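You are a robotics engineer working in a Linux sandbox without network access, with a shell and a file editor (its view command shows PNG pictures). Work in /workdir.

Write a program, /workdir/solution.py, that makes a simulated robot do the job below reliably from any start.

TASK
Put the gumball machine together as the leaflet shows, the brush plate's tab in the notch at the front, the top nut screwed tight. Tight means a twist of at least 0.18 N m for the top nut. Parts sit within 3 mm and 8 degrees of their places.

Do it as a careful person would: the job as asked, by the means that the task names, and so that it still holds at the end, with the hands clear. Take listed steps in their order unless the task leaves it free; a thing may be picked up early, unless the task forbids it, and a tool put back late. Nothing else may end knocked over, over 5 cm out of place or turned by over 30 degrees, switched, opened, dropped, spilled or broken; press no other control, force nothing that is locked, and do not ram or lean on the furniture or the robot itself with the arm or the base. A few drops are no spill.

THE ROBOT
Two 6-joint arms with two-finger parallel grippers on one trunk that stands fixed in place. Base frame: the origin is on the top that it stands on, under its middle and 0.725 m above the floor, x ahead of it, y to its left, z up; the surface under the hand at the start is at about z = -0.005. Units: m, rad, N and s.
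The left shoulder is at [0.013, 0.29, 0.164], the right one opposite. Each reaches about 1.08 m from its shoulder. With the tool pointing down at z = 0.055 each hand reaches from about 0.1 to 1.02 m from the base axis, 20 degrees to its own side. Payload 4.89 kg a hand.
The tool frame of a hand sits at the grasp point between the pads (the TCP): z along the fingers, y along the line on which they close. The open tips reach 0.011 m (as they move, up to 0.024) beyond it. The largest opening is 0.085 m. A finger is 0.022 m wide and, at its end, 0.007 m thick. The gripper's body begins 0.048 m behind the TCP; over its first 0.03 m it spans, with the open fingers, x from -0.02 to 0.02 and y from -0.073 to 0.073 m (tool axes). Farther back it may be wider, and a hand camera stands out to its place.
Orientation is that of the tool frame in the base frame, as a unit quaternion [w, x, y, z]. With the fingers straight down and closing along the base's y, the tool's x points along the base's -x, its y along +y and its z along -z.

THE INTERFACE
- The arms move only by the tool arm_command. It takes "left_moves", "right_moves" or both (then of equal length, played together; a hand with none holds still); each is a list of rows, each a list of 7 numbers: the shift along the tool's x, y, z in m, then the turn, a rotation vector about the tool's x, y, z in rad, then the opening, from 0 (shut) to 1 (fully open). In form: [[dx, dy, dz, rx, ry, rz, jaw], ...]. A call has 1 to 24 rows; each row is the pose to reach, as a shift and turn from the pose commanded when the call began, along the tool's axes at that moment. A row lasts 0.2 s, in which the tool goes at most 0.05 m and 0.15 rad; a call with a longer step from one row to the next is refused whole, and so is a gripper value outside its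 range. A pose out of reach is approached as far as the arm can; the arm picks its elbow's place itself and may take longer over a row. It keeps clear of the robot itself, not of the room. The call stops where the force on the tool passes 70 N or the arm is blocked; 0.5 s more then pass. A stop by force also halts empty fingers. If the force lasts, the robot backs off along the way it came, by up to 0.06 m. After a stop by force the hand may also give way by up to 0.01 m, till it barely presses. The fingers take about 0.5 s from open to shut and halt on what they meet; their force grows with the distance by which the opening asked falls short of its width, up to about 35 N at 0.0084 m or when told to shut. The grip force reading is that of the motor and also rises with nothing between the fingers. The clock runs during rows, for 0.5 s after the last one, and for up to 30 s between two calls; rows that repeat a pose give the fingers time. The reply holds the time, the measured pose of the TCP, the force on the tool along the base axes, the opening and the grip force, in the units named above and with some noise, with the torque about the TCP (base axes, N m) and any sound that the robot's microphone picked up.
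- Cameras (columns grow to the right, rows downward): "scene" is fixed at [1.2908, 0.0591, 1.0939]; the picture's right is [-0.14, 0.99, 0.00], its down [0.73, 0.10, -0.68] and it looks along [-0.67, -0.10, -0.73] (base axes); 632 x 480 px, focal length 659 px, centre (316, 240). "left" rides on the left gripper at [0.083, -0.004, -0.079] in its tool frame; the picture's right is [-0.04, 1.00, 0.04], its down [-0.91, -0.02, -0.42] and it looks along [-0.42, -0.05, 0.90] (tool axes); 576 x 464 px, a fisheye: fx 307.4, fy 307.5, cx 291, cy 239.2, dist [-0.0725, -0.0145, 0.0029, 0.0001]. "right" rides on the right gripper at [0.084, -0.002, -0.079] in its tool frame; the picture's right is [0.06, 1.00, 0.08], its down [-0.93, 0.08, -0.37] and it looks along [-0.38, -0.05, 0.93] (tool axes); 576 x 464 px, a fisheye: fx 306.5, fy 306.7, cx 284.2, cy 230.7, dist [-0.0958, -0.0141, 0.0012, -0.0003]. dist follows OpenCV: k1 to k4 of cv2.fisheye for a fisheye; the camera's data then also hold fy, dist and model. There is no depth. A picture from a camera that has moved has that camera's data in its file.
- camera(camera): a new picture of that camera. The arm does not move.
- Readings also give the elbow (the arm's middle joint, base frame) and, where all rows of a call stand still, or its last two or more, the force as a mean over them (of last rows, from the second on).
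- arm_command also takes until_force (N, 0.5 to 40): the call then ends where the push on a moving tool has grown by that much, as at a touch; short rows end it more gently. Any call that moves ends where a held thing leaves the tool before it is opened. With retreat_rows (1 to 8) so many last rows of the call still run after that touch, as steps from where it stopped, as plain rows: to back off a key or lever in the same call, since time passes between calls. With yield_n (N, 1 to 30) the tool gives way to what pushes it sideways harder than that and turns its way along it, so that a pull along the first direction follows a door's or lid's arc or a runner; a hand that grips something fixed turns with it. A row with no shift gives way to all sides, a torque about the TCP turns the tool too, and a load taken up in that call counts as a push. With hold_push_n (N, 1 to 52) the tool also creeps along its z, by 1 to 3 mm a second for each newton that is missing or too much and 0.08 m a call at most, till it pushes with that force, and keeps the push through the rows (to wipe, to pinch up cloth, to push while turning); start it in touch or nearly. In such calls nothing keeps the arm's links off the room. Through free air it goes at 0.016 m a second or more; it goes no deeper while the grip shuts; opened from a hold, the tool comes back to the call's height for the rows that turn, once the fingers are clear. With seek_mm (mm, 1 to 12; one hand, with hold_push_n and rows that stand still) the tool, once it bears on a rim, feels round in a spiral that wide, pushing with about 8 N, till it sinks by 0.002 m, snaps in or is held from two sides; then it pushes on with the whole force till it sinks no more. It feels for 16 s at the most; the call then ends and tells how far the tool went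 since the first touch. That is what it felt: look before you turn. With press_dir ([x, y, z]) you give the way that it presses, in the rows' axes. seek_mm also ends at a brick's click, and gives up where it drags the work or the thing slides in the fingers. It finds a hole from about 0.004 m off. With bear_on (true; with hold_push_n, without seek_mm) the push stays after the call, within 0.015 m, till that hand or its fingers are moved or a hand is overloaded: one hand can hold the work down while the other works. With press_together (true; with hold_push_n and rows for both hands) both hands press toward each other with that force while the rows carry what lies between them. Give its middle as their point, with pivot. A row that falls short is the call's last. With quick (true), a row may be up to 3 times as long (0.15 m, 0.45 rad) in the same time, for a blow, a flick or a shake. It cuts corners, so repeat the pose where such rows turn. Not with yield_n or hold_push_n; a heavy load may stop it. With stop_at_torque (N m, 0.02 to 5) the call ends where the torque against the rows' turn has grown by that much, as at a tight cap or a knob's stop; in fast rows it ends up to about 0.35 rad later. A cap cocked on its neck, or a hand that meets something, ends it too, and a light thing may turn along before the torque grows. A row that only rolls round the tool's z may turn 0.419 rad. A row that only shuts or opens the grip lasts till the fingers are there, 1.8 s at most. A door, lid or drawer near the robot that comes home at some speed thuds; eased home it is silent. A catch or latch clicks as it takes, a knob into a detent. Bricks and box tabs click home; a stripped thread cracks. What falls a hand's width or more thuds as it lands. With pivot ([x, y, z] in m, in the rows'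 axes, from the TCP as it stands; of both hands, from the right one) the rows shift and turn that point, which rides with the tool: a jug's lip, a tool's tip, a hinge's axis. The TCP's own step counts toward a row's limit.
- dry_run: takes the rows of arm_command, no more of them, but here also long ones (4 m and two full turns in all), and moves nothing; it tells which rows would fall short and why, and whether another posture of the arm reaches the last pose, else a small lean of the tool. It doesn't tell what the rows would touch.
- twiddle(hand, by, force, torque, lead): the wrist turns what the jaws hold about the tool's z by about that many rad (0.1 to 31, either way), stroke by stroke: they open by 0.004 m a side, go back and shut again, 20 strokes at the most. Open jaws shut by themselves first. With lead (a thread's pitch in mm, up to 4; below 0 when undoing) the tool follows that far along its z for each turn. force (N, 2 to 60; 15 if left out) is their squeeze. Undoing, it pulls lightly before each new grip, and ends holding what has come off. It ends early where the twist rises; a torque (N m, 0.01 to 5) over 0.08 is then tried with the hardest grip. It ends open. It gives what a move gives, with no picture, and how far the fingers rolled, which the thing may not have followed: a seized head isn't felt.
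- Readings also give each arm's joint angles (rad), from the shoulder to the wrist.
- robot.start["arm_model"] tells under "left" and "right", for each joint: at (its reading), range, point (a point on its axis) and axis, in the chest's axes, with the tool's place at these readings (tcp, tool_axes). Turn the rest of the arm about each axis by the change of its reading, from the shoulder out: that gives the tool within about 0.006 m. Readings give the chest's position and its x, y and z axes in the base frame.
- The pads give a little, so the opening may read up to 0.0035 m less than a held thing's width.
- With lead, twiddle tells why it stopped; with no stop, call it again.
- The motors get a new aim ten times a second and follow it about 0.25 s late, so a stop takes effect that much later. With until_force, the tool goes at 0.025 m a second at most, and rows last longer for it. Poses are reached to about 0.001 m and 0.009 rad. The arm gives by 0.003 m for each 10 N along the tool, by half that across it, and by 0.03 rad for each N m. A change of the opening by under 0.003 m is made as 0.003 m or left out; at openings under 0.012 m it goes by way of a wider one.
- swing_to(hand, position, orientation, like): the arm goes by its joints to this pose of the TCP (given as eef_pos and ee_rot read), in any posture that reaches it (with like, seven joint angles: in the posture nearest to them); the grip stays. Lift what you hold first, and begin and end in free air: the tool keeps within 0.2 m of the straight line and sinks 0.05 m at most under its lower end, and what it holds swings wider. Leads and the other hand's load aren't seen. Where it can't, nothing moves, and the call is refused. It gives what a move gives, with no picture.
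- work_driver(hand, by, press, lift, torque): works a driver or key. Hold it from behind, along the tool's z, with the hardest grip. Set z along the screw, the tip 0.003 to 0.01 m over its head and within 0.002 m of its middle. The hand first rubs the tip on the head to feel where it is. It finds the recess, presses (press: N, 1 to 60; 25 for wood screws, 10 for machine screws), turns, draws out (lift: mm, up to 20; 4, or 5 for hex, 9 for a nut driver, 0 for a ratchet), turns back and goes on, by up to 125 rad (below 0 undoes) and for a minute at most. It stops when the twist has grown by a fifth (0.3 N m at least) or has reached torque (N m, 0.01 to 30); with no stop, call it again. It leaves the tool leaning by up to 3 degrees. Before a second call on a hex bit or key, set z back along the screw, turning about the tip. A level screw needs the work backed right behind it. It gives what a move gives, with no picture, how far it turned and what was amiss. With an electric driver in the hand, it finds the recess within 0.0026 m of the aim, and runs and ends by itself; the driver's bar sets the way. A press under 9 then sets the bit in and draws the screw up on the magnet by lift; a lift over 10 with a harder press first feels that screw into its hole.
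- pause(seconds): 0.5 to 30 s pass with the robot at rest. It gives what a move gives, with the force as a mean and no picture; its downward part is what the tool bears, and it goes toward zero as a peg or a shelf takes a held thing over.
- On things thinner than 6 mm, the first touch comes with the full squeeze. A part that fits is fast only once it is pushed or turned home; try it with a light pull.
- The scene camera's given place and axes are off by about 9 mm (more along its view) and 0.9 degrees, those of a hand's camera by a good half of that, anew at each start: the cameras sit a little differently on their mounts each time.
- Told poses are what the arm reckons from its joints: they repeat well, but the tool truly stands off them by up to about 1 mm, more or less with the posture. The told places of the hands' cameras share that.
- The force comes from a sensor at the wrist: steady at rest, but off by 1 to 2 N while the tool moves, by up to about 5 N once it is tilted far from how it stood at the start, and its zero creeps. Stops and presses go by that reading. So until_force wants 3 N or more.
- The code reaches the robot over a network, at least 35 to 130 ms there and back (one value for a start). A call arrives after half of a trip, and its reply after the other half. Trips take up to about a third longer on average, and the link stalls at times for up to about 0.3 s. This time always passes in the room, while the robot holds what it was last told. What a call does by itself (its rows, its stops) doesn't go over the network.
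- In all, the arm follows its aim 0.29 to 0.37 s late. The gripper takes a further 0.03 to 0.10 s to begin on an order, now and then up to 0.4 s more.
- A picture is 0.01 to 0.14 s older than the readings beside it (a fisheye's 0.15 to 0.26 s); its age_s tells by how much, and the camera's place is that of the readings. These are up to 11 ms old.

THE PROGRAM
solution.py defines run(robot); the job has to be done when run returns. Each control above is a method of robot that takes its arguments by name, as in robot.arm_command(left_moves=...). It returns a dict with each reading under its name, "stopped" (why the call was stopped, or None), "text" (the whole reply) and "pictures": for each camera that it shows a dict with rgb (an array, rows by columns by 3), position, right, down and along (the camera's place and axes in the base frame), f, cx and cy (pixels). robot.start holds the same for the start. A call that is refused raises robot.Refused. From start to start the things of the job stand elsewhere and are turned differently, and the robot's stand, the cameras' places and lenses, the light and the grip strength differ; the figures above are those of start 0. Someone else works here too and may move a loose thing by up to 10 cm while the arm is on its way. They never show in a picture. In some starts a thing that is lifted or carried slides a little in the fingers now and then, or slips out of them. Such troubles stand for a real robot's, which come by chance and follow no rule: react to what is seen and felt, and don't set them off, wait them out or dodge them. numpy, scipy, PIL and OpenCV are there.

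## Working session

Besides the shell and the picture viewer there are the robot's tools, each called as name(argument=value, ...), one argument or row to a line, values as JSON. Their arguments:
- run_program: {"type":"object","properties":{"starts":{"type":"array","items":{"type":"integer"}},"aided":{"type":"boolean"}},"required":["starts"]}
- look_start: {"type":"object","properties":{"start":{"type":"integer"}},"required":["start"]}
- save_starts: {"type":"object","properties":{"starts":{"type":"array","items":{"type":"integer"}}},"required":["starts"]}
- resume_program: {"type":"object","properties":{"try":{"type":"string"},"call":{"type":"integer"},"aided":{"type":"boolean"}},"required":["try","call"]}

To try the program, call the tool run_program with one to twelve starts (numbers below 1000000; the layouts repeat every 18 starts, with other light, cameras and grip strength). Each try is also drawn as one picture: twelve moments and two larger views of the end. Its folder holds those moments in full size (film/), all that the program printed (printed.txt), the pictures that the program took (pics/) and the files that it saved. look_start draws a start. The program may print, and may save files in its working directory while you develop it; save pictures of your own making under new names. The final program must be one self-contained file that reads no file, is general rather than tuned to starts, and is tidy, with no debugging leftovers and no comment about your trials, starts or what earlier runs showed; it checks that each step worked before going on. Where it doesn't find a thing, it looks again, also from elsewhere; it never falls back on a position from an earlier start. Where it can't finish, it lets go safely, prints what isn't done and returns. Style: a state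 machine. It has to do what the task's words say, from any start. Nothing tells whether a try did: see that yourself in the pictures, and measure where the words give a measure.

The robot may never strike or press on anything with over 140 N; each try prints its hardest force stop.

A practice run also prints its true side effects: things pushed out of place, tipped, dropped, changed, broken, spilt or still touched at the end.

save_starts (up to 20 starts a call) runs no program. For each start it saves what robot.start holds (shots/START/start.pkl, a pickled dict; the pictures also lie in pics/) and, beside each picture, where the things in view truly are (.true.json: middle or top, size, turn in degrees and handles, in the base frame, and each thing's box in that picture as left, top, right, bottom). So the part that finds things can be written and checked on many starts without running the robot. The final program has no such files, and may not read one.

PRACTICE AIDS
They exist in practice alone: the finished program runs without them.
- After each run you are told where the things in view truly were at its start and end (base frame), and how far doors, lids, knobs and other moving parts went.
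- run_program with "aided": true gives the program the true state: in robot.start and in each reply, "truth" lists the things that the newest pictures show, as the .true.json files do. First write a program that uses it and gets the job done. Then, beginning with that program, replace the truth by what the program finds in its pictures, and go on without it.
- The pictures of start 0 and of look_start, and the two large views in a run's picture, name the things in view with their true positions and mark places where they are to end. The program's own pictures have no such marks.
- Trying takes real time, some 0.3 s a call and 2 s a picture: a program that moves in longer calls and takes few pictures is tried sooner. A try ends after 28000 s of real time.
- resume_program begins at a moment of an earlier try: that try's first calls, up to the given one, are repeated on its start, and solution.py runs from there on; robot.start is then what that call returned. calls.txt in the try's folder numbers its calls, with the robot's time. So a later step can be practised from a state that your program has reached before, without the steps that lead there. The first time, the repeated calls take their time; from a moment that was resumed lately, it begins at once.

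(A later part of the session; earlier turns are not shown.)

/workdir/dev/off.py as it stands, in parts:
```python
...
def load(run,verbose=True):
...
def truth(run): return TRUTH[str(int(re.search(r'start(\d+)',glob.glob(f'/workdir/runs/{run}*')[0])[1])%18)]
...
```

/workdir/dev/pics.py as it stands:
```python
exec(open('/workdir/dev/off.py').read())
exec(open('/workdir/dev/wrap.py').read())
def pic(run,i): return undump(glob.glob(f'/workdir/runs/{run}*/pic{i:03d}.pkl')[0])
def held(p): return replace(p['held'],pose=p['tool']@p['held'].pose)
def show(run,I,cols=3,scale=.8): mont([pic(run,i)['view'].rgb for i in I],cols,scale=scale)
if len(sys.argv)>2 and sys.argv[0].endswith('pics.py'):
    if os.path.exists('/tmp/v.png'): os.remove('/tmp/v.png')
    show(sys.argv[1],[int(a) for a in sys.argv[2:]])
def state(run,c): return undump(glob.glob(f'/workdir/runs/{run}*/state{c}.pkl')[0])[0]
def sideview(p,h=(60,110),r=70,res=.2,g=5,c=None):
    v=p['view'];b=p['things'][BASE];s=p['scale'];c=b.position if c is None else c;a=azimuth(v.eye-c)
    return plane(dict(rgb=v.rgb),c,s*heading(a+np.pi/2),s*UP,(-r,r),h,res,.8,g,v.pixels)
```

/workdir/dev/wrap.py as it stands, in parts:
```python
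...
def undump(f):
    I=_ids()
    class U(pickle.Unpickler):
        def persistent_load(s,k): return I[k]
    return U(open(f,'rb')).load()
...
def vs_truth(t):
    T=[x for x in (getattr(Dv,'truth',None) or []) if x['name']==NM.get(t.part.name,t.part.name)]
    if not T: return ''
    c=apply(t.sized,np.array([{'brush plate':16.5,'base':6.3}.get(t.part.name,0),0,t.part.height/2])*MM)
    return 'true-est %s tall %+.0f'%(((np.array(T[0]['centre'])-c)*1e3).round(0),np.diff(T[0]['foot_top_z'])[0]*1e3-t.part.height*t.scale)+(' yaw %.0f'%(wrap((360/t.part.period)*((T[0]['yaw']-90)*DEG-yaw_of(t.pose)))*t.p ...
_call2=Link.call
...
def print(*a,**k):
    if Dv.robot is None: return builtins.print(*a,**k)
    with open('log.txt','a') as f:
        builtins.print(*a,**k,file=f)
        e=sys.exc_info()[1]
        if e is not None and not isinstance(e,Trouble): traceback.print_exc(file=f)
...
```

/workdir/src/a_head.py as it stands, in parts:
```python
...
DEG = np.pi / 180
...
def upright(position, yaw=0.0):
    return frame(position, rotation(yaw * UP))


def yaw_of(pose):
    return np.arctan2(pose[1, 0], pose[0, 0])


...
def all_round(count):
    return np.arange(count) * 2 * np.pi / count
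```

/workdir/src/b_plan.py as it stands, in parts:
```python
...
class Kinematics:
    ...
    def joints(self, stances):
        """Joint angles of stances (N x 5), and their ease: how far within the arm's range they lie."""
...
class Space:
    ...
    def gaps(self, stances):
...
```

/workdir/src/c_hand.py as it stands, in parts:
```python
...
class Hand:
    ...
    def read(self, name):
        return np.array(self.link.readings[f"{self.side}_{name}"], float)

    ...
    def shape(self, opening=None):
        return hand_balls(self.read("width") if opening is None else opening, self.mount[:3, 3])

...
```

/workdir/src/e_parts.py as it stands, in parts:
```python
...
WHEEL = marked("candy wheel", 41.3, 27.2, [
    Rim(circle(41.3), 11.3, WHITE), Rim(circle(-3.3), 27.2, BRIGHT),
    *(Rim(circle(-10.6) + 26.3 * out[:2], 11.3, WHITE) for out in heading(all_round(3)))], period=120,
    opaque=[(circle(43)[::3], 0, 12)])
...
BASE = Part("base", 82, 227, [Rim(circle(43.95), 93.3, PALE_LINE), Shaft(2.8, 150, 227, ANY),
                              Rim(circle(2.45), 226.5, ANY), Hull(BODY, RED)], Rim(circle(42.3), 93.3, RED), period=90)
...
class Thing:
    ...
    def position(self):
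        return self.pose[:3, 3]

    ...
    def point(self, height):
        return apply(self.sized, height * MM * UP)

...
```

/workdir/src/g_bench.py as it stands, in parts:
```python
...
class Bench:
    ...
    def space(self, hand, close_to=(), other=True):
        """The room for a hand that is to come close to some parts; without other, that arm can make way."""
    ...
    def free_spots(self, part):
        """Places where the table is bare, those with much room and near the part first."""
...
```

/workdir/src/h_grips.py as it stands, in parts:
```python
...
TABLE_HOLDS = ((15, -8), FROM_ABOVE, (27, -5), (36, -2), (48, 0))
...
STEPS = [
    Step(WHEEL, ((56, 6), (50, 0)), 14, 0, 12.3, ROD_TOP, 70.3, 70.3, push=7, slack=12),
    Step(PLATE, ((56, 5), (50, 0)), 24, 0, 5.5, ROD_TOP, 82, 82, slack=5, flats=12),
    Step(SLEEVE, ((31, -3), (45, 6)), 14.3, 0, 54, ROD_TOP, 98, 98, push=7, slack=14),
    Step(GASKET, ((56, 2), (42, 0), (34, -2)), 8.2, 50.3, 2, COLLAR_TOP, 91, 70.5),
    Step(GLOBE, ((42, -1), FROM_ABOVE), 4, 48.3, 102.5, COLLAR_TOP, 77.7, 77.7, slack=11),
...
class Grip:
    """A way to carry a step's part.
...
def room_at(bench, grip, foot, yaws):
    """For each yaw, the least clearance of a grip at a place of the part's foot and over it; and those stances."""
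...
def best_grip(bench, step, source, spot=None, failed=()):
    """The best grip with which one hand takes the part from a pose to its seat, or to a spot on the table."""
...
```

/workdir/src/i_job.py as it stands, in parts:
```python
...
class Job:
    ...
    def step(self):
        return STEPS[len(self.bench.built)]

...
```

```bash
cd /workdir && grep -H 'sits' runs/041*/log.txt | sed 's/runs.041_start//;s/.log.txt://;s/pic [0-9]* //;s/true-est/T/' | sort -k4,5 | cut -c1-125 | awk '{$1=$1};1' | grep -v 'wheel\|sleeve' | sed 's/sits //;s/agree //;s/yaw -\?0.0 //'; grep -B3 -A14 -- '--- 204 ' runs/041_start85/replies.txt | grep -v 'left_\|chest' | cut -c1-300; grep -A22 -- '--- 204 ' runs/041_start85/replies.txt | tail -8 | cut -c1-400
```

```text
58 True brush plate 0.75 seen 3.0 off [0.4 0. 1.3] tilt 0.3 yaw -1.0 T [-1. 1. 1.] tall +0 yaw -1
79 False brush plate 0.47 seen 2.4 off [ 0.1 -2. 2.4] tilt 4.0 yaw 0.6 T [-5. -1. 0.] tall +0 yaw -4
79 False brush plate 0.48 seen 2.0 off [ 0.5 -0.6 7.7] tilt 5.5 yaw 2.6 T [-2. 3. 6.] tall +12 yaw 14
79 False brush plate 0.64 seen 3.0 off [-1.3 -1.3 10. ] tilt 6.1 yaw 11.5 T [-2. 3. 6.] tall +12 yaw 14
80 True brush plate 0.73 seen 3.0 off [0.2 0.2 0.5] tilt 2.8 yaw 0.8 T [ 0. -1. -1.] tall +1 yaw 0
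81 True brush plate 0.77 seen 3.0 off [ 0.6 -1.1 1.8] tilt 2.9 yaw -0.4 T [-1. -1. -0.] tall +1 yaw -0
82 True brush plate 0.78 seen 3.0 off [1.3 0.2 2. ] tilt 1.6 yaw -0.8 T [-1. 0. 1.] tall -0 yaw -1
84 True brush plate 0.65 seen 3.0 off [ 0.4 0.5 -1.6] tilt 3.4 yaw 0.4 T [ 2. -0. 1.] tall -0 yaw -0
85 True brush plate 0.67 seen 3.0 off [-0.8 0.5 -1.6] tilt 5.3 yaw 0.3 T [-1. 1. -0.] tall -0 yaw 0
86 True brush plate 0.67 seen 3.0 off [-0.3 0.1 -0.9] tilt 1.3 yaw 0.1 T [-2. 0. -2.] tall -1 yaw -1
87 True brush plate 0.65 seen 3.0 off [ 0.7 -0.4 -0.7] tilt 3.3 yaw -0.9 T [ 1. -2. 0.] tall +0 yaw -1
88 True brush plate 0.57 seen 3.0 off [-0.2 0.1 -1.6] tilt 1.1 yaw 1.7 T [-1. 2. -1.] tall +0 yaw 2
89 True brush plate 0.69 seen 3.0 off [-0.1 0.6 -1.6] tilt 1.2 yaw 0.4 T [-1. 1. -0.] tall -0 yaw -0
80 True gasket 0.99 seen 3.0 off [0.3 0.6 1.2] tilt 2.4 T [-1. 2. 0.] tall +0
81 True gasket 0.90 seen 3.0 off [ 1.1 -0.3 -0.5] tilt 3.7 yaw 0.1 T [ 1. -1. 1.] tall -0
82 True gasket 0.91 seen 3.0 off [-1.1 -0.1 1.1] tilt 1.4 T [-1. 1. 1.] tall +1
84 True gasket 0.92 seen 3.0 off [0.7 0.3 0.1] tilt 3.6 T [0. 1. 2.] tall -1
85 True gasket 0.91 seen 3.0 off [ 0.9 -0.2 0.3] tilt 2.8 T [ 1. -1. 0.] tall +1
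86 True gasket 0.89 seen 3.0 off [ 0.5 -1.6 -2.2] tilt 3.5 T [ 1. -1. -2.] tall +1
87 True gasket 0.94 seen 3.0 off [-1.2 -0. 0.5] tilt 3.4 T [-2. -0. 0.] tall -0
88 True gasket 0.96 seen 3.0 off [0.3 0.2 0.5] tilt 2.2 T [-1. -1. -1.] tall +1
89 True gasket 0.99 seen 3.0 off [-0.3 0.8 0.3] tilt 1.9 T [-0. -1. 0.] tall +0
80 True globe 0.54 seen 2.8 off [-0. -0.7 1.7] tilt 0.0 T [-1. -0. 0.] tall +0
81 True globe 0.57 seen 2.9 off [-0.1 -0.5 0.7] tilt 0.0 T [0. 1. 1.] tall -1
82 True globe 0.48 seen 2.9 off [-0.2 0.3 -2.4] tilt 0.0 T [-1. 2. 1.] tall -2
84 True globe 0.51 seen 2.8 off [0.5 0.7 5.3] tilt 0.0 T [-0. 1. 2.] tall +0
85 True globe 0.47 seen 2.8 off [-0.6 -0.7 0.6] tilt 0.0 T [-0. -0. -0.] tall -1
86 True globe 0.51 seen 2.8 off [-0.6 0.3 3.3] tilt 0.0 T [-1. 0. -1.] tall -0
87 True globe 0.51 seen 2.9 off [-0.4 -0.4 0.6] tilt 0.0 T [-1. 0. 1.] tall -1
88 True globe 0.51 seen 2.8 off [-0.2 0.7 2.7] tilt 0.0 T [-1. 1. -1.] tall -1
89 True globe 0.49 seen 2.8 off [-0.3 0.5 1. ] tilt 0.0 T [ 0. 0. -0.] tall -0
80 True lid 0.83 seen 3.0 off [ 0.9 -0.3 0.7] tilt 0.8 T [ 0. 1. -0.] tall +0
81 True lid 0.82 seen 3.0 off [0.7 0.1 1.1] tilt 0.7 T [1. 0. 1.] tall +0
82 True lid 0.77 seen 3.0 off [-0.2 -0.6 -0.4] tilt 1.1 T [-0. -0. 1.] tall -0
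84 True lid 0.77 seen 3.0 off [ 0.8 -0.4 0.2] tilt 1.3 T [1. 0. 1.] tall +0
85 True lid 0.84 seen 3.0 off [-0.7 -0.5 0.2] tilt 0.5 T [ 0. -1. 0.] tall -0
86 True lid 0.76 seen 2.8 off [ 0. 1. -0.7] tilt 1.1 T [-0. -0. -1.] tall -0
87 True lid 0.77 seen 3.0 off [0.2 0.2 0.1] tilt 0.7 T [-0. 0. 0.] tall -0
88 True lid 0.76 seen 3.0 off [ 0. 0.1 -0.9] tilt 0.7 T [-1. 0. -1.] tall -0
89 True lid 0.82 seen 3.0 off [0.1 0.3 0.5] tilt 0.8 T [ 1. -1. 0.] tall -1
right joints allow a turn about the tool's z of: [2.269, -3.665]
--- 204 arm_command {'until_force': 32}
time: 426.1
right_eef_pos: [0.5844, -0.0596, 0.0977]
right_ee_rot: [0.128, 0.129, 0.983, -0.013]
right_force: [-8.0, -3.6, 29.9]
right_moment: [-0.26, -0.15, 0.03]
right_width: 0.0
right_grasp_force: 18.3
right_joint angles: [0.452, 0.422, 0.0, 1.808, 2.431, 1.733, 0.696]
right_elbow: [0.2129, -0.3381, 0.5519]
right joints allow a turn about the tool's z of: [2.269, -3.665]
chest position: [0.0, -0.0, 0.1643]
chest axes: [[1.0, 0.0, 0.0006], [0.0, 1.0, -0.0001], [-0.0006, 0.0001, 1.0]]
--- 205 arm_command {}
time: 427.0
```

```bash
cd /workdir && cat > /tmp/z.py <<'E'
exec(open('/workdir/dev/pics.py').read())
f=sorted(glob.glob('runs/041_start83/state*'));print(f)
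j=undump(f[1]);b=j.bench;step=STEPS[0];src=b.things[WHEEL].pose
print({p.name:t.position.round(3).tolist() for p,t in b.things.items()},b.scale,b.leaflets)
for hand in b.hands:
  for hold in TABLE_HOLDS+step.holds:
    g=Grip(hand,step,hold,0);r,st=room_at(b,g,src[:3,3],all_round(48));print(hand.side,hold,'best %.1f at %d'%(r.max()*1e3,np.argmax(r)*7.5),(r>0.001).sum())
for hand in b.hands:
  for hold in step.holds:
    g=Grip(hand,step,hold,0);r,st=room_at(b,g,b.things[BASE].point(70),all_round(48));print('place',hand.side,hold,'best %.1f at %d'%(r.max()*1e3,np.argmax(r)*7.5),(r>0.001).sum())
S=list(b.free_spots(WHEEL));print(len(S))
for s in S[:60:2]:
    g=best_grip(b,step,upright(s,yaw_of(src)));print(s[:2].round(2),g and round(g.room*1e3),end='; ')
E
python /tmp/z.py
```

```text
['runs/041_start83/state0.pkl', 'runs/041_start83/state31.pkl']Traceback (most recent call last):
  File "/tmp/z.py", line 3, in <module>
    j=undump(f[1]);b=j.bench;step=STEPS[0];src=b.things[WHEEL].pose
                     ^^^^^^^
AttributeError: 'tuple' object has no attribute 'bench'
```

```bash
cd /workdir && sed -i 's/j=undump(f\[1\])/j=undump(f[1])[0]/' /tmp/z.py; python /tmp/z.py
```

```text
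['runs/041_start83/state0.pkl', 'runs/041_start83/state31.pkl']
{'base': [0.592, -0.249, -0.003], 'candy wheel': [0.786, -0.389, -0.003], 'lid': [0.539, -0.448, -0.003], 'gasket': [0.583, -0.579, -0.003], 'globe': [0.623, 0.093, -0.003], 'rod sleeve': [0.679, -0.449, -0.003], 'brush plate': [0.705, -0.144, -0.003], 'top nut': [0.62, -0.139, -0.003]} 1.093802212032685 [Leaflet(x=np.float64(0.31691269024999347), y=np.float64(0.5140136602597098), facing=np.float64(6.1633363933514556), width=np.float64(0.42681062705000505), table=np.float64(-0.0030399406187138715)), Leaflet(x=np.float64(0.28583557692967887), y=np.float64(-0.44166471794224016), facing=np.float64(0.09601975332630544), width=np.float64(0.432530179725364), table=np.float64(-0.0030399406187138715))]
left (15, -8) best -300.0 at 0 0
left (0, -11) best -300.0 at 0 0
left (27, -5) best -300.0 at 0 0
left (36, -2) best -300.0 at 0 0
left (48, 0) best -300.0 at 0 0
left (56, 6) best -197.5 at 127 0
left (50, 0) best -300.0 at 0 0
right (15, -8) best -6.7 at 150 0
right (0, -11) best -18.6 at 0 0
right (27, -5) best -4.0 at 142 0
right (36, -2) best -7.3 at 150 0
right (48, 0) best -18.5 at 105 0
right (56, 6) best -31.0 at 112 0
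right (50, 0) best -18.1 at 105 0
place left (56, 6) best 48.8 at 157 13
place left (50, 0) best 54.2 at 157 19
place right (56, 6) best 21.2 at 255 18
place right (50, 0) best 60.7 at 127 30
22
[ 0.83 -0.25] None; [ 0.86 -0.02] 22; [0.82 0.02] 7; [ 0.4  -0.11] 36; [ 0.38 -0.05] 42; [ 0.82 -0.07] 8; [ 0.53 -0.07] 40; [0.37 0.02] 45; [ 0.29 -0.07] 45; [ 0.49 -0.03] 37; [0.42 0.05] 33; 
```

```bash
cd /workdir && cat >> /tmp/z.py <<'E'
print()
hand=b.hands[1];sp=b.space(hand,[WHEEL],other=False);sp.in_tool=hand.shape(.028)
for hold in ((15,-8),(27,-5),(36,-2),(0,-11),(-15,-8),(-30,-5)):
    g=Grip(hand,step,hold,0);r,st=room_at(b,g,src[:3,3],all_round(24))
    G=np.array([sp.gaps(s) for s in st]);E=np.array([hand.arm.joints(s)[1] for s in st])
    print(hold,' '.join('%d:%.0f(b%d h%d e%.2f sw%.0f)'%(i*15,r[i]*1e3,G[:,i].min(0).argmin(),G[:,i].min(1).argmin(),E[:,i].min(),st[0,i,0]/DEG) for i in range(24) if r[i]>-0.025))
print(np.array(sp.swings)/DEG)
E
python /tmp/z.py | tail -7; rm -f /tmp/v.png; python - <<'E'
import cv2,glob
f=sorted(glob.glob('/workdir/runs/041_start83/film/*'));print(len(f))
im=cv2.imread('/workdir/runs/041_start83/film.png');print(im.shape);h=im.shape[0];cv2.imwrite('/tmp/v.png',im[int(h*.58):])
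E
```

```text
(15, -8) 75:-21(b11 h0 e0.64 sw-3) 90:-17(b11 h0 e0.64 sw-3) 105:-13(b11 h0 e0.64 sw-3) 120:-10(b11 h0 e0.63 sw-4) 135:-8(b11 h0 e0.53 sw-5) 150:-7(b11 h0 e0.25 sw-6) 180:-9(b10 h0 e-0.01 sw-9) 195:-11(b10 h0 e0.27 sw-10) 210:-13(b10 h0 e0.55 sw-12) 225:-16(b10 h0 e0.61 sw-13) 240:-20(b10 h0 e0.62 sw-13) 255:-23(b10 h0 e0.64 sw-14)
(27, -5) 90:-16(b11 h0 e0.43 sw1) 105:-10(b11 h0 e0.44 sw1) 120:-15(b36 h0 e0.50 sw-0) 135:-5(b36 h0 e0.54 sw-2) 150:-4(b11 h0 e0.25 sw-4) 180:-8(b10 h0 e-0.01 sw-10) 195:-12(b10 h0 e0.28 sw-12) 210:-16(b10 h0 e0.55 sw-15) 225:-19(b10 h0 e0.57 sw-16) 240:-24(b10 h0 e0.60 sw-17)
(36, -2) 90:-18(b11 h0 e0.27 sw4) 105:-22(b36 h0 e0.29 sw3) 135:-22(b37 h0 e0.47 sw0) 150:-7(b11 h0 e0.24 sw-3) 180:-13(b10 h0 e-0.01 sw-10) 195:-18(b10 h0 e0.26 sw-14) 210:-22(b10 h0 e0.52 sw-17)
(0, -11) 0:-19(b11 h0 e0.65 sw-8) 15:-19(b11 h0 e0.65 sw-8) 30:-19(b11 h0 e0.65 sw-8) 45:-19(b11 h0 e0.65 sw-8) 60:-19(b11 h0 e0.65 sw-8) 75:-19(b11 h0 e0.65 sw-8) 90:-19(b11 h0 e0.65 sw-8) 105:-19(b11 h0 e0.65 sw-8) 120:-19(b11 h0 e0.65 sw-8) 135:-19(b11 h0 e0.49 sw-8) 150:-19(b11 h0 e0.22 sw-8) 180:-19(b11 h0 e-0.01 sw-8) 195:-19(b11 h0 e0.25 sw-8) 210:-19(b11 h0 e0.51 sw-8) 225:-19(b11 h0 e0.65 sw-8) 240:-19(b11 h0 e0.65 sw-8) 255:-19(b11 h0 e0.65 sw-8) 270:-19(b11 h0 e0.65 sw-8) 285:-19(b11 h0 e0.65 sw-8) 300:-19(b11 h0 e0.65 sw-8) 315:-19(b11 h0 e0.65 sw-8) 330:-19(b11 h0 e0.65 sw-8) 345:-19(b11 h0 e0.65 sw-8)
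(-15, -8) 0:-9(b10 h0 e0.59 sw-9) 15:-11(b10 h0 e0.59 sw-10) 30:-13(b10 h0 e0.60 sw-12) 45:-16(b10 h0 e0.61 sw-13) 60:-20(b10 h0 e0.62 sw-13) 75:-23(b10 h0 e0.64 sw-14) 255:-21(b11 h0 e0.64 sw-3) 270:-17(b11 h0 e0.64 sw-3) 285:-13(b11 h0 e0.64 sw-3) 300:-10(b11 h0 e0.63 sw-4) 315:-8(b11 h0 e0.61 sw-5) 330:-7(b11 h0 e0.60 sw-6) 345:-7(b10 h0 e0.59 sw-7)
(-30, -5) 0:-9(b10 h0 e0.52 sw-10) 15:-13(b10 h0 e0.53 sw-13) 45:-21(b10 h0 e0.56 sw-17) 270:-16(b11 h0 e0.38 sw2) 285:-13(b36 h0 e0.39 sw2) 315:-11(b36 h0 e0.55 sw-1) 330:-5(b11 h0 e0.55 sw-4) 345:-6(b10 h0 e0.53 sw-7)
[-27.7176 218.2824]
12
(1000, 1280, 3)
```

View /tmp/v.png

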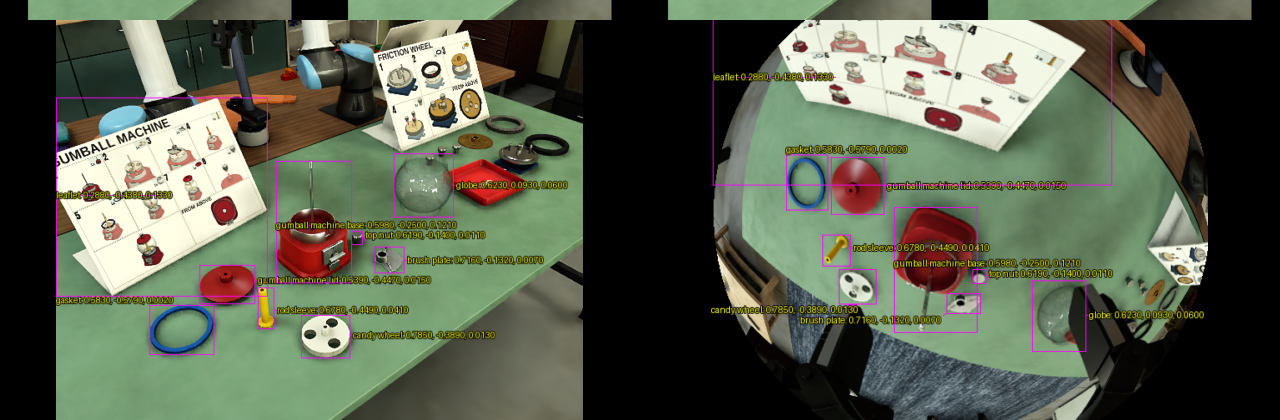

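```bash
cd /workdir && sed -n 95,158p src/f_find.py; python - <<'E'
import json
T=json.load(open('/workdir/dev/truth.json'))
for k in ('11','4','17','10'):
    t=T[k];print(k,t.get('leaflet'))
E
grep -rn -i "leaflet" runs/0[0-2]*/replies.txt 2>/dev/null | head -3; ls dev
```

```text
        return apply(upright((self.x, self.y, self.table), self.facing), self.width * np.array(points))

    def corners(self, margin=0.0):
        """The corners of both sheets (2 x 4 x 3, in widths), grown by a margin."""
        grown = margin / self.width
        return np.array([[self.FRONT + far * sheet + (2 * far - 1) * grown * unit(sheet) + (0, side * (0.5 + grown), 0)
                          for far, side in ((0, -1), (0, 1), (1, 1), (1, -1))] for sheet in self.SHEETS])

    def border(self, margin):
        corners = self.corners(margin)
        return np.linspace(corners, np.roll(corners, 1, 1), 9, axis=1)[:, 1:-1].reshape(2, -1, 3)

    def planes(self):
        slopes = np.array([0, 30, 60, 90, 120, 145, 171.5])[:, None] * DEG
        normals = np.concatenate([np.cos(slopes) * heading(self.facing) + np.sin(slopes) * UP,
                                  heading(self.facing + np.array([-1, 1]) * np.pi / 2)])
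        return np.column_stack([normals, np.max(self.placed(self.corners()) @ normals.T, (0, 1))])

    def contrast(self, views, margin):
        """How much more like paper the views look just inside of its outline than just outside."""
        inside, outside = (self.placed(self.border(side * margin)).reshape(-1, 3) for side in (-1, 1))
        eyes = np.array([view.eye for view in views])[:, None]
        rays, free = outside - eyes, True
        for corners in self.placed(self.corners()):
            sides = np.cross(corners - eyes, np.roll(corners, 1, 0) - eyes) @ rays.transpose(0, 2, 1)
            free = free & (np.abs(np.sign(sides).sum(1)) < 4)
        total, count = 0, 20
        for view, chosen in zip(views, free):
            pixels = view.pixels([inside[chosen], outside[chosen]])
            clear = sample(view.clear, pixels, cv2.INTER_NEAREST).all(0)
            total, count = total + np.sum((1, -1) @ sample(view.paper, pixels)[:, clear]), count + clear.sum()
        return total / count


def find_leaflets(views):
    cell = 0.02
    grid = MAP_CORNER - 0.2 + cell * np.moveaxis(np.indices((85, 140)), 0, -1)
    layers = []
    for height in np.arange(-0.04, 0.33, cell):
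        pixels = [view.pixels(np.insert(grid, 2, height, -1)) for view in views]
        clear = np.array([sample(view.clear, at, cv2.INTER_NEAREST) for view, at in zip(views, pixels)])
        paper = np.array([sample(view.paper, at) for view, at in zip(views, pixels)])
        layers.append((np.sum(clear * paper, 0) / (clear.sum(0) + 0.5)) ** 2)
    templates = [Leaflet(0, 0, facing, 0.42) for facing in all_round(48)]
    scores = np.array([sum(-side * np.roll(layers[z + 2], (-x, -y), (0, 1)) for side in (-1, 1)
                           for x, y, z in np.rint(leaflet.placed(leaflet.border(0.035 * side)[0]) / cell).astype(int))
                       for leaflet in templates])
    peaks = np.argwhere(scores == ndimage.maximum_filter(scores, 7, mode="wrap"))
    fits = []
    for turn, row, column in peaks[np.argsort(-scores[tuple(peaks.T)])[:10]]:
        values = np.array([*grid[row, column], templates[turn].facing, 0.42])
        for margin in (0.025, 0.01):
            fit = optimize.minimize(
                lambda values: -Leaflet(*values).contrast(views, margin), values, method="Nelder-Mead",
                options=dict(initial_simplex=values + margin * np.eye(5, 4, -1) * [1, 1, 4, 1], maxfev=70))
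            values = fit.x
        leaflet = Leaflet(*values)
        face = leaflet.placed([leaflet.border(-margin)[0] for margin in np.linspace(0.02, 0.12, 8)])
        fits.append((-fit.fun * min(1, share_of(views, face, lambda view: view.ink) / 0.1), leaflet))
    leaflets = []
    for score, leaflet in sorted(fits, key=lambda fit: -fit[0]):
        if score > 0.3 and all(np.hypot(leaflet.x - other.x, leaflet.y - other.y) > 0.3 for other in leaflets):
            leaflets.append(replace(leaflet, width=leaflet.width - 0.007))      # white sheets bloom
    return leaflets
11 None
4 None
17 None
10 None
brief.sh
build.sh
cam0.py
dims.py
ed.py
harness.py
mini.py
mktruth.py
mont.py
off.py
pics.py
probe_around.py
t_find.py
t_hold.py
t_holds.py
t_insp.py
t_none.py
t_plan.py
t_press.py
t_relay.py
t_route.py
truth.json
wrap.py
```

```bash
cd /workdir; wc -l src/*.py; cat src/a_head.py src/c_hand.py
```

```text
   103 src/a_head.py
   287 src/b_plan.py
   130 src/c_hand.py
   287 src/d_view.py
   304 src/e_parts.py
   158 src/f_find.py
   260 src/g_bench.py
   170 src/h_grips.py
   467 src/i_job.py
  2166 total
"""Put the gumball machine together: wheel, brush plate, sleeve, gasket, globe, lid, top nut.

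The job is a state machine (class Job, at the end of the file). Below it lie, in this order:
geometry, arm kinematics and path planning, the hands, pictures, the parts' outlines and
their fit to pictures, and the search for things on the table. Units are m, rad, N and s.
"""
import contextlib
import copy
import itertools
import re
from dataclasses import dataclass, field, replace
from enum import Enum, auto
from functools import cached_property

import cv2
import numpy as np
from scipy import ndimage, optimize
from scipy.spatial.transform import Rotation


class Trouble(Exception):
    """A step did not work; the state machine decides how to go on."""


# ---------------------------------------------------------------------------------------------
# Geometry
# ---------------------------------------------------------------------------------------------

MM = 0.001
DEG = np.pi / 180
UP = np.array([0.0, 0.0, 1.0])
QUARTER_TURN = np.array([[0, 1], [-1, 0]])


def frame(position=(0, 0, 0), axes=np.eye(3)):
    """A 4 x 4 pose."""
    pose = np.eye(4)
    pose[:3, :3], pose[:3, 3] = axes, position
    return pose


def rotation(vector):
    return cv2.Rodrigues(np.asarray(vector, float))[0]


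def rotation_vector(axes):
    return Rotation.from_matrix(axes).as_rotvec()


def inverse(pose):
    return frame(-pose[:3, :3].T @ pose[:3, 3], pose[:3, :3].T)


def apply(pose, points):
    return np.asarray(points) @ pose[:3, :3].T + pose[:3, 3]


def shifted(pose, shift):
    return frame(shift) @ pose


def turned(pose, vector, about):
    """The pose turned by a rotation vector about a point, both in the base frame."""
    axes = rotation(vector)
    return frame(about - axes @ about, axes) @ pose


def upright(position, yaw=0.0):
    return frame(position, rotation(yaw * UP))


def yaw_of(pose):
    return np.arctan2(pose[1, 0], pose[0, 0])


def tilt_of(pose):
    return np.arccos(np.clip(pose[2, 2], -1, 1))


def heading(angle):
    """Level unit vectors with these azimuths."""
    return np.stack([np.cos(angle), np.sin(angle), np.zeros_like(angle, float)], -1)


def azimuth(vector):
    return np.arctan2(vector[..., 1], vector[..., 0])


def wrap(angle):
    return (angle + np.pi) % (2 * np.pi) - np.pi


def length(vectors):
    return np.linalg.norm(vectors, axis=-1)


def unit(vectors):
    return vectors / (length(vectors)[..., None] + 1e-12)


def all_round(count):
    return np.arange(count) * 2 * np.pi / count


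# ---------------------------------------------------------------------------------------------
# The hands
# ---------------------------------------------------------------------------------------------

class Link:
    """The way to the robot; it keeps the newest readings."""

    def __init__(self, robot):
        self.robot, self.readings = robot, robot.start

    def call(self, control, **arguments):
        try:
            reply = getattr(self.robot, control)(**arguments)
        except self.robot.Refused as refusal:
            raise Trouble(f"{control} was refused: {refusal}") from refusal
        if "left_eef_pos" in reply:
            self.readings = reply
        return reply


class Hand:
    """One arm with its gripper and camera; load is the thing that it holds, in the tool frame."""

    ROWS_PER_CALL = 24

    def __init__(self, link, side):
        self.link, self.side = link, side
        self.arm = Kinematics(side, link.readings)
        self.opening = MAX_OPENING
        self.load = None
        self.mount = inverse(self.pose()) @ told_pose(link.readings["pictures"][side])
        self.lens = Lens(link.readings["pictures"][side])

    def read(self, name):
        return np.array(self.link.readings[f"{self.side}_{name}"], float)

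    def pose(self):
        return frame(self.read("eef_pos"), Rotation.from_quat(np.roll(self.read("ee_rot"), -1)).as_matrix())

    def joints(self):
        return np.delete(self.read("joint angles"), 2)

    def stance(self):
        return min((self.arm.stance_of(self.pose(), backward) for backward in (False, True)),
                   key=lambda stance: abs(wrap(self.arm.mirror * stance[SWING] - self.joints()[0])))

    def shut(self):
        return self.read("width") < 0.0015

    def carried(self):
        """The load in the base frame."""
        return replace(self.load, pose=self.pose() @ self.load.pose)

    def shape(self, opening=None):
        return hand_balls(self.read("width") if opening is None else opening, self.mount[:3, 3])

    def load_shape(self):
        return self.load.balls() if self.load else np.zeros((0, 4))

    def balls(self):
        """Balls (x, y, z, radius) that cover the arm with its foot and its load."""
        centres, radii = self.arm.balls(self.stance()[None], np.concatenate([self.shape(), self.load_shape()]))
        foot = [(*self.arm.shoulder[:2], 0.1, 0.07), (*self.arm.shoulder[:2], 0.03, 0.09)]
        return np.concatenate([foot, np.column_stack([centres[0], radii])])

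    def rows(self, poses):
        steps = [inverse(self.pose()) @ pose for pose in poses]
        return [[*map(float, step[:3, 3]), *map(float, rotation_vector(step[:3, :3])),
                 float(self.opening / MAX_OPENING)] for step in steps]

    def play(self, poses, **options):
        """Go through the poses, one to a row; whether a stop that the options ask for ended it early."""
        for batch in np.array_split(np.array(poses), -(-len(poses) // self.ROWS_PER_CALL)):
            stopped = self.link.call("arm_command", **{f"{self.side}_moves": self.rows(batch)}, **options)["stopped"]
            if self.load and self.shut():
                raise Trouble(f"the {self.load.part.name} slipped out of the fingers")
            if stopped and not options:
                raise Trouble(stopped)
            if stopped:
                return True
            if length(self.pose()[:3, 3] - batch[-1][:3, 3]) > 0.012 and "hold_push_n" not in options:
                raise Trouble(f"the {self.side} arm fell short")
        return False

    def move(self, goal, speed=0.1, rest=0, **options):
        """Go to a pose in a straight line, and rest there for so many rows."""
        start = self.pose()
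        shift, turn = goal[:3, 3] - start[:3, 3], rotation_vector(goal[:3, :3] @ start[:3, :3].T)
        count = int(max(length(shift) / (0.2 * speed), length(turn) / 0.1)) + 1
        poses = [frame(start[:3, 3] + share * shift, rotation(share * turn) @ start[:3, :3])
                 for share in np.arange(1, count + 1) / count]
        return self.play(poses + [goal] * rest, **options)

    def feel(self, shift, force):
        """Move slowly by the shift; whether a push of that force ended the move early."""
        speed = max(0.012, length(shift) / 4.6)
        return self.move(shifted(self.pose(), shift), speed, until_force=force)

    def stances_for(self, places):
        """The stances that bring the load's foot to these places (x, y, z, the hand's yaw and lean)."""
        yaws, leans = places[:, 3], places[:, 4]
        return self.arm.stance(places[:, :3] - tool_axes(yaws, leans) @ self.load.position, yaws, leans)

    def follow(self, path, to_stances=np.asarray):
        """Go along a path, slowing to a rest at each corner."""
        poses, speed = [], 0.13 if self.load else 0.2
        for first, second in itertools.pairwise(path):
            stances = to_stances(np.linspace(first, second, 21))
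            tcp, axes = self.arm.tool(stances)
            turns = rotation_vector(axes[1:] @ axes[:-1].transpose(0, 2, 1))
            count = int(20 * max(length(np.diff(tcp, axis=0)).max() / (0.2 * speed),
                                 length(turns).max() / (0.65 * speed),
                                 np.abs(np.diff(stances[:, SWING])).max() / (0.5 * speed))) + 1
            shares = np.cumsum([0.5] + [1] * (count - 1) + [0.35, 0.15, 0]) / count
            poses += map(self.arm.pose, to_stances(first + np.outer(shares, second - first)))
        self.play(poses + poses[-1:])

    def swing_to(self, stance):
        pose = self.arm.pose(stance)
        self.link.call("swing_to", hand=self.side, position=pose[:3, 3].tolist(),
                       orientation=np.roll(Rotation.from_matrix(pose[:3, :3]).as_quat(), 1).tolist(),
                       like=np.insert(self.arm.joints(stance[None])[0][0], 2, 0).tolist())

    def grip(self, opening):
        """Ask for an opening; the opening that the fingers reach."""
        self.opening = float(np.clip(opening, 0, MAX_OPENING))
        self.play([self.pose()] * 2)
        return float(self.read("width"))
```

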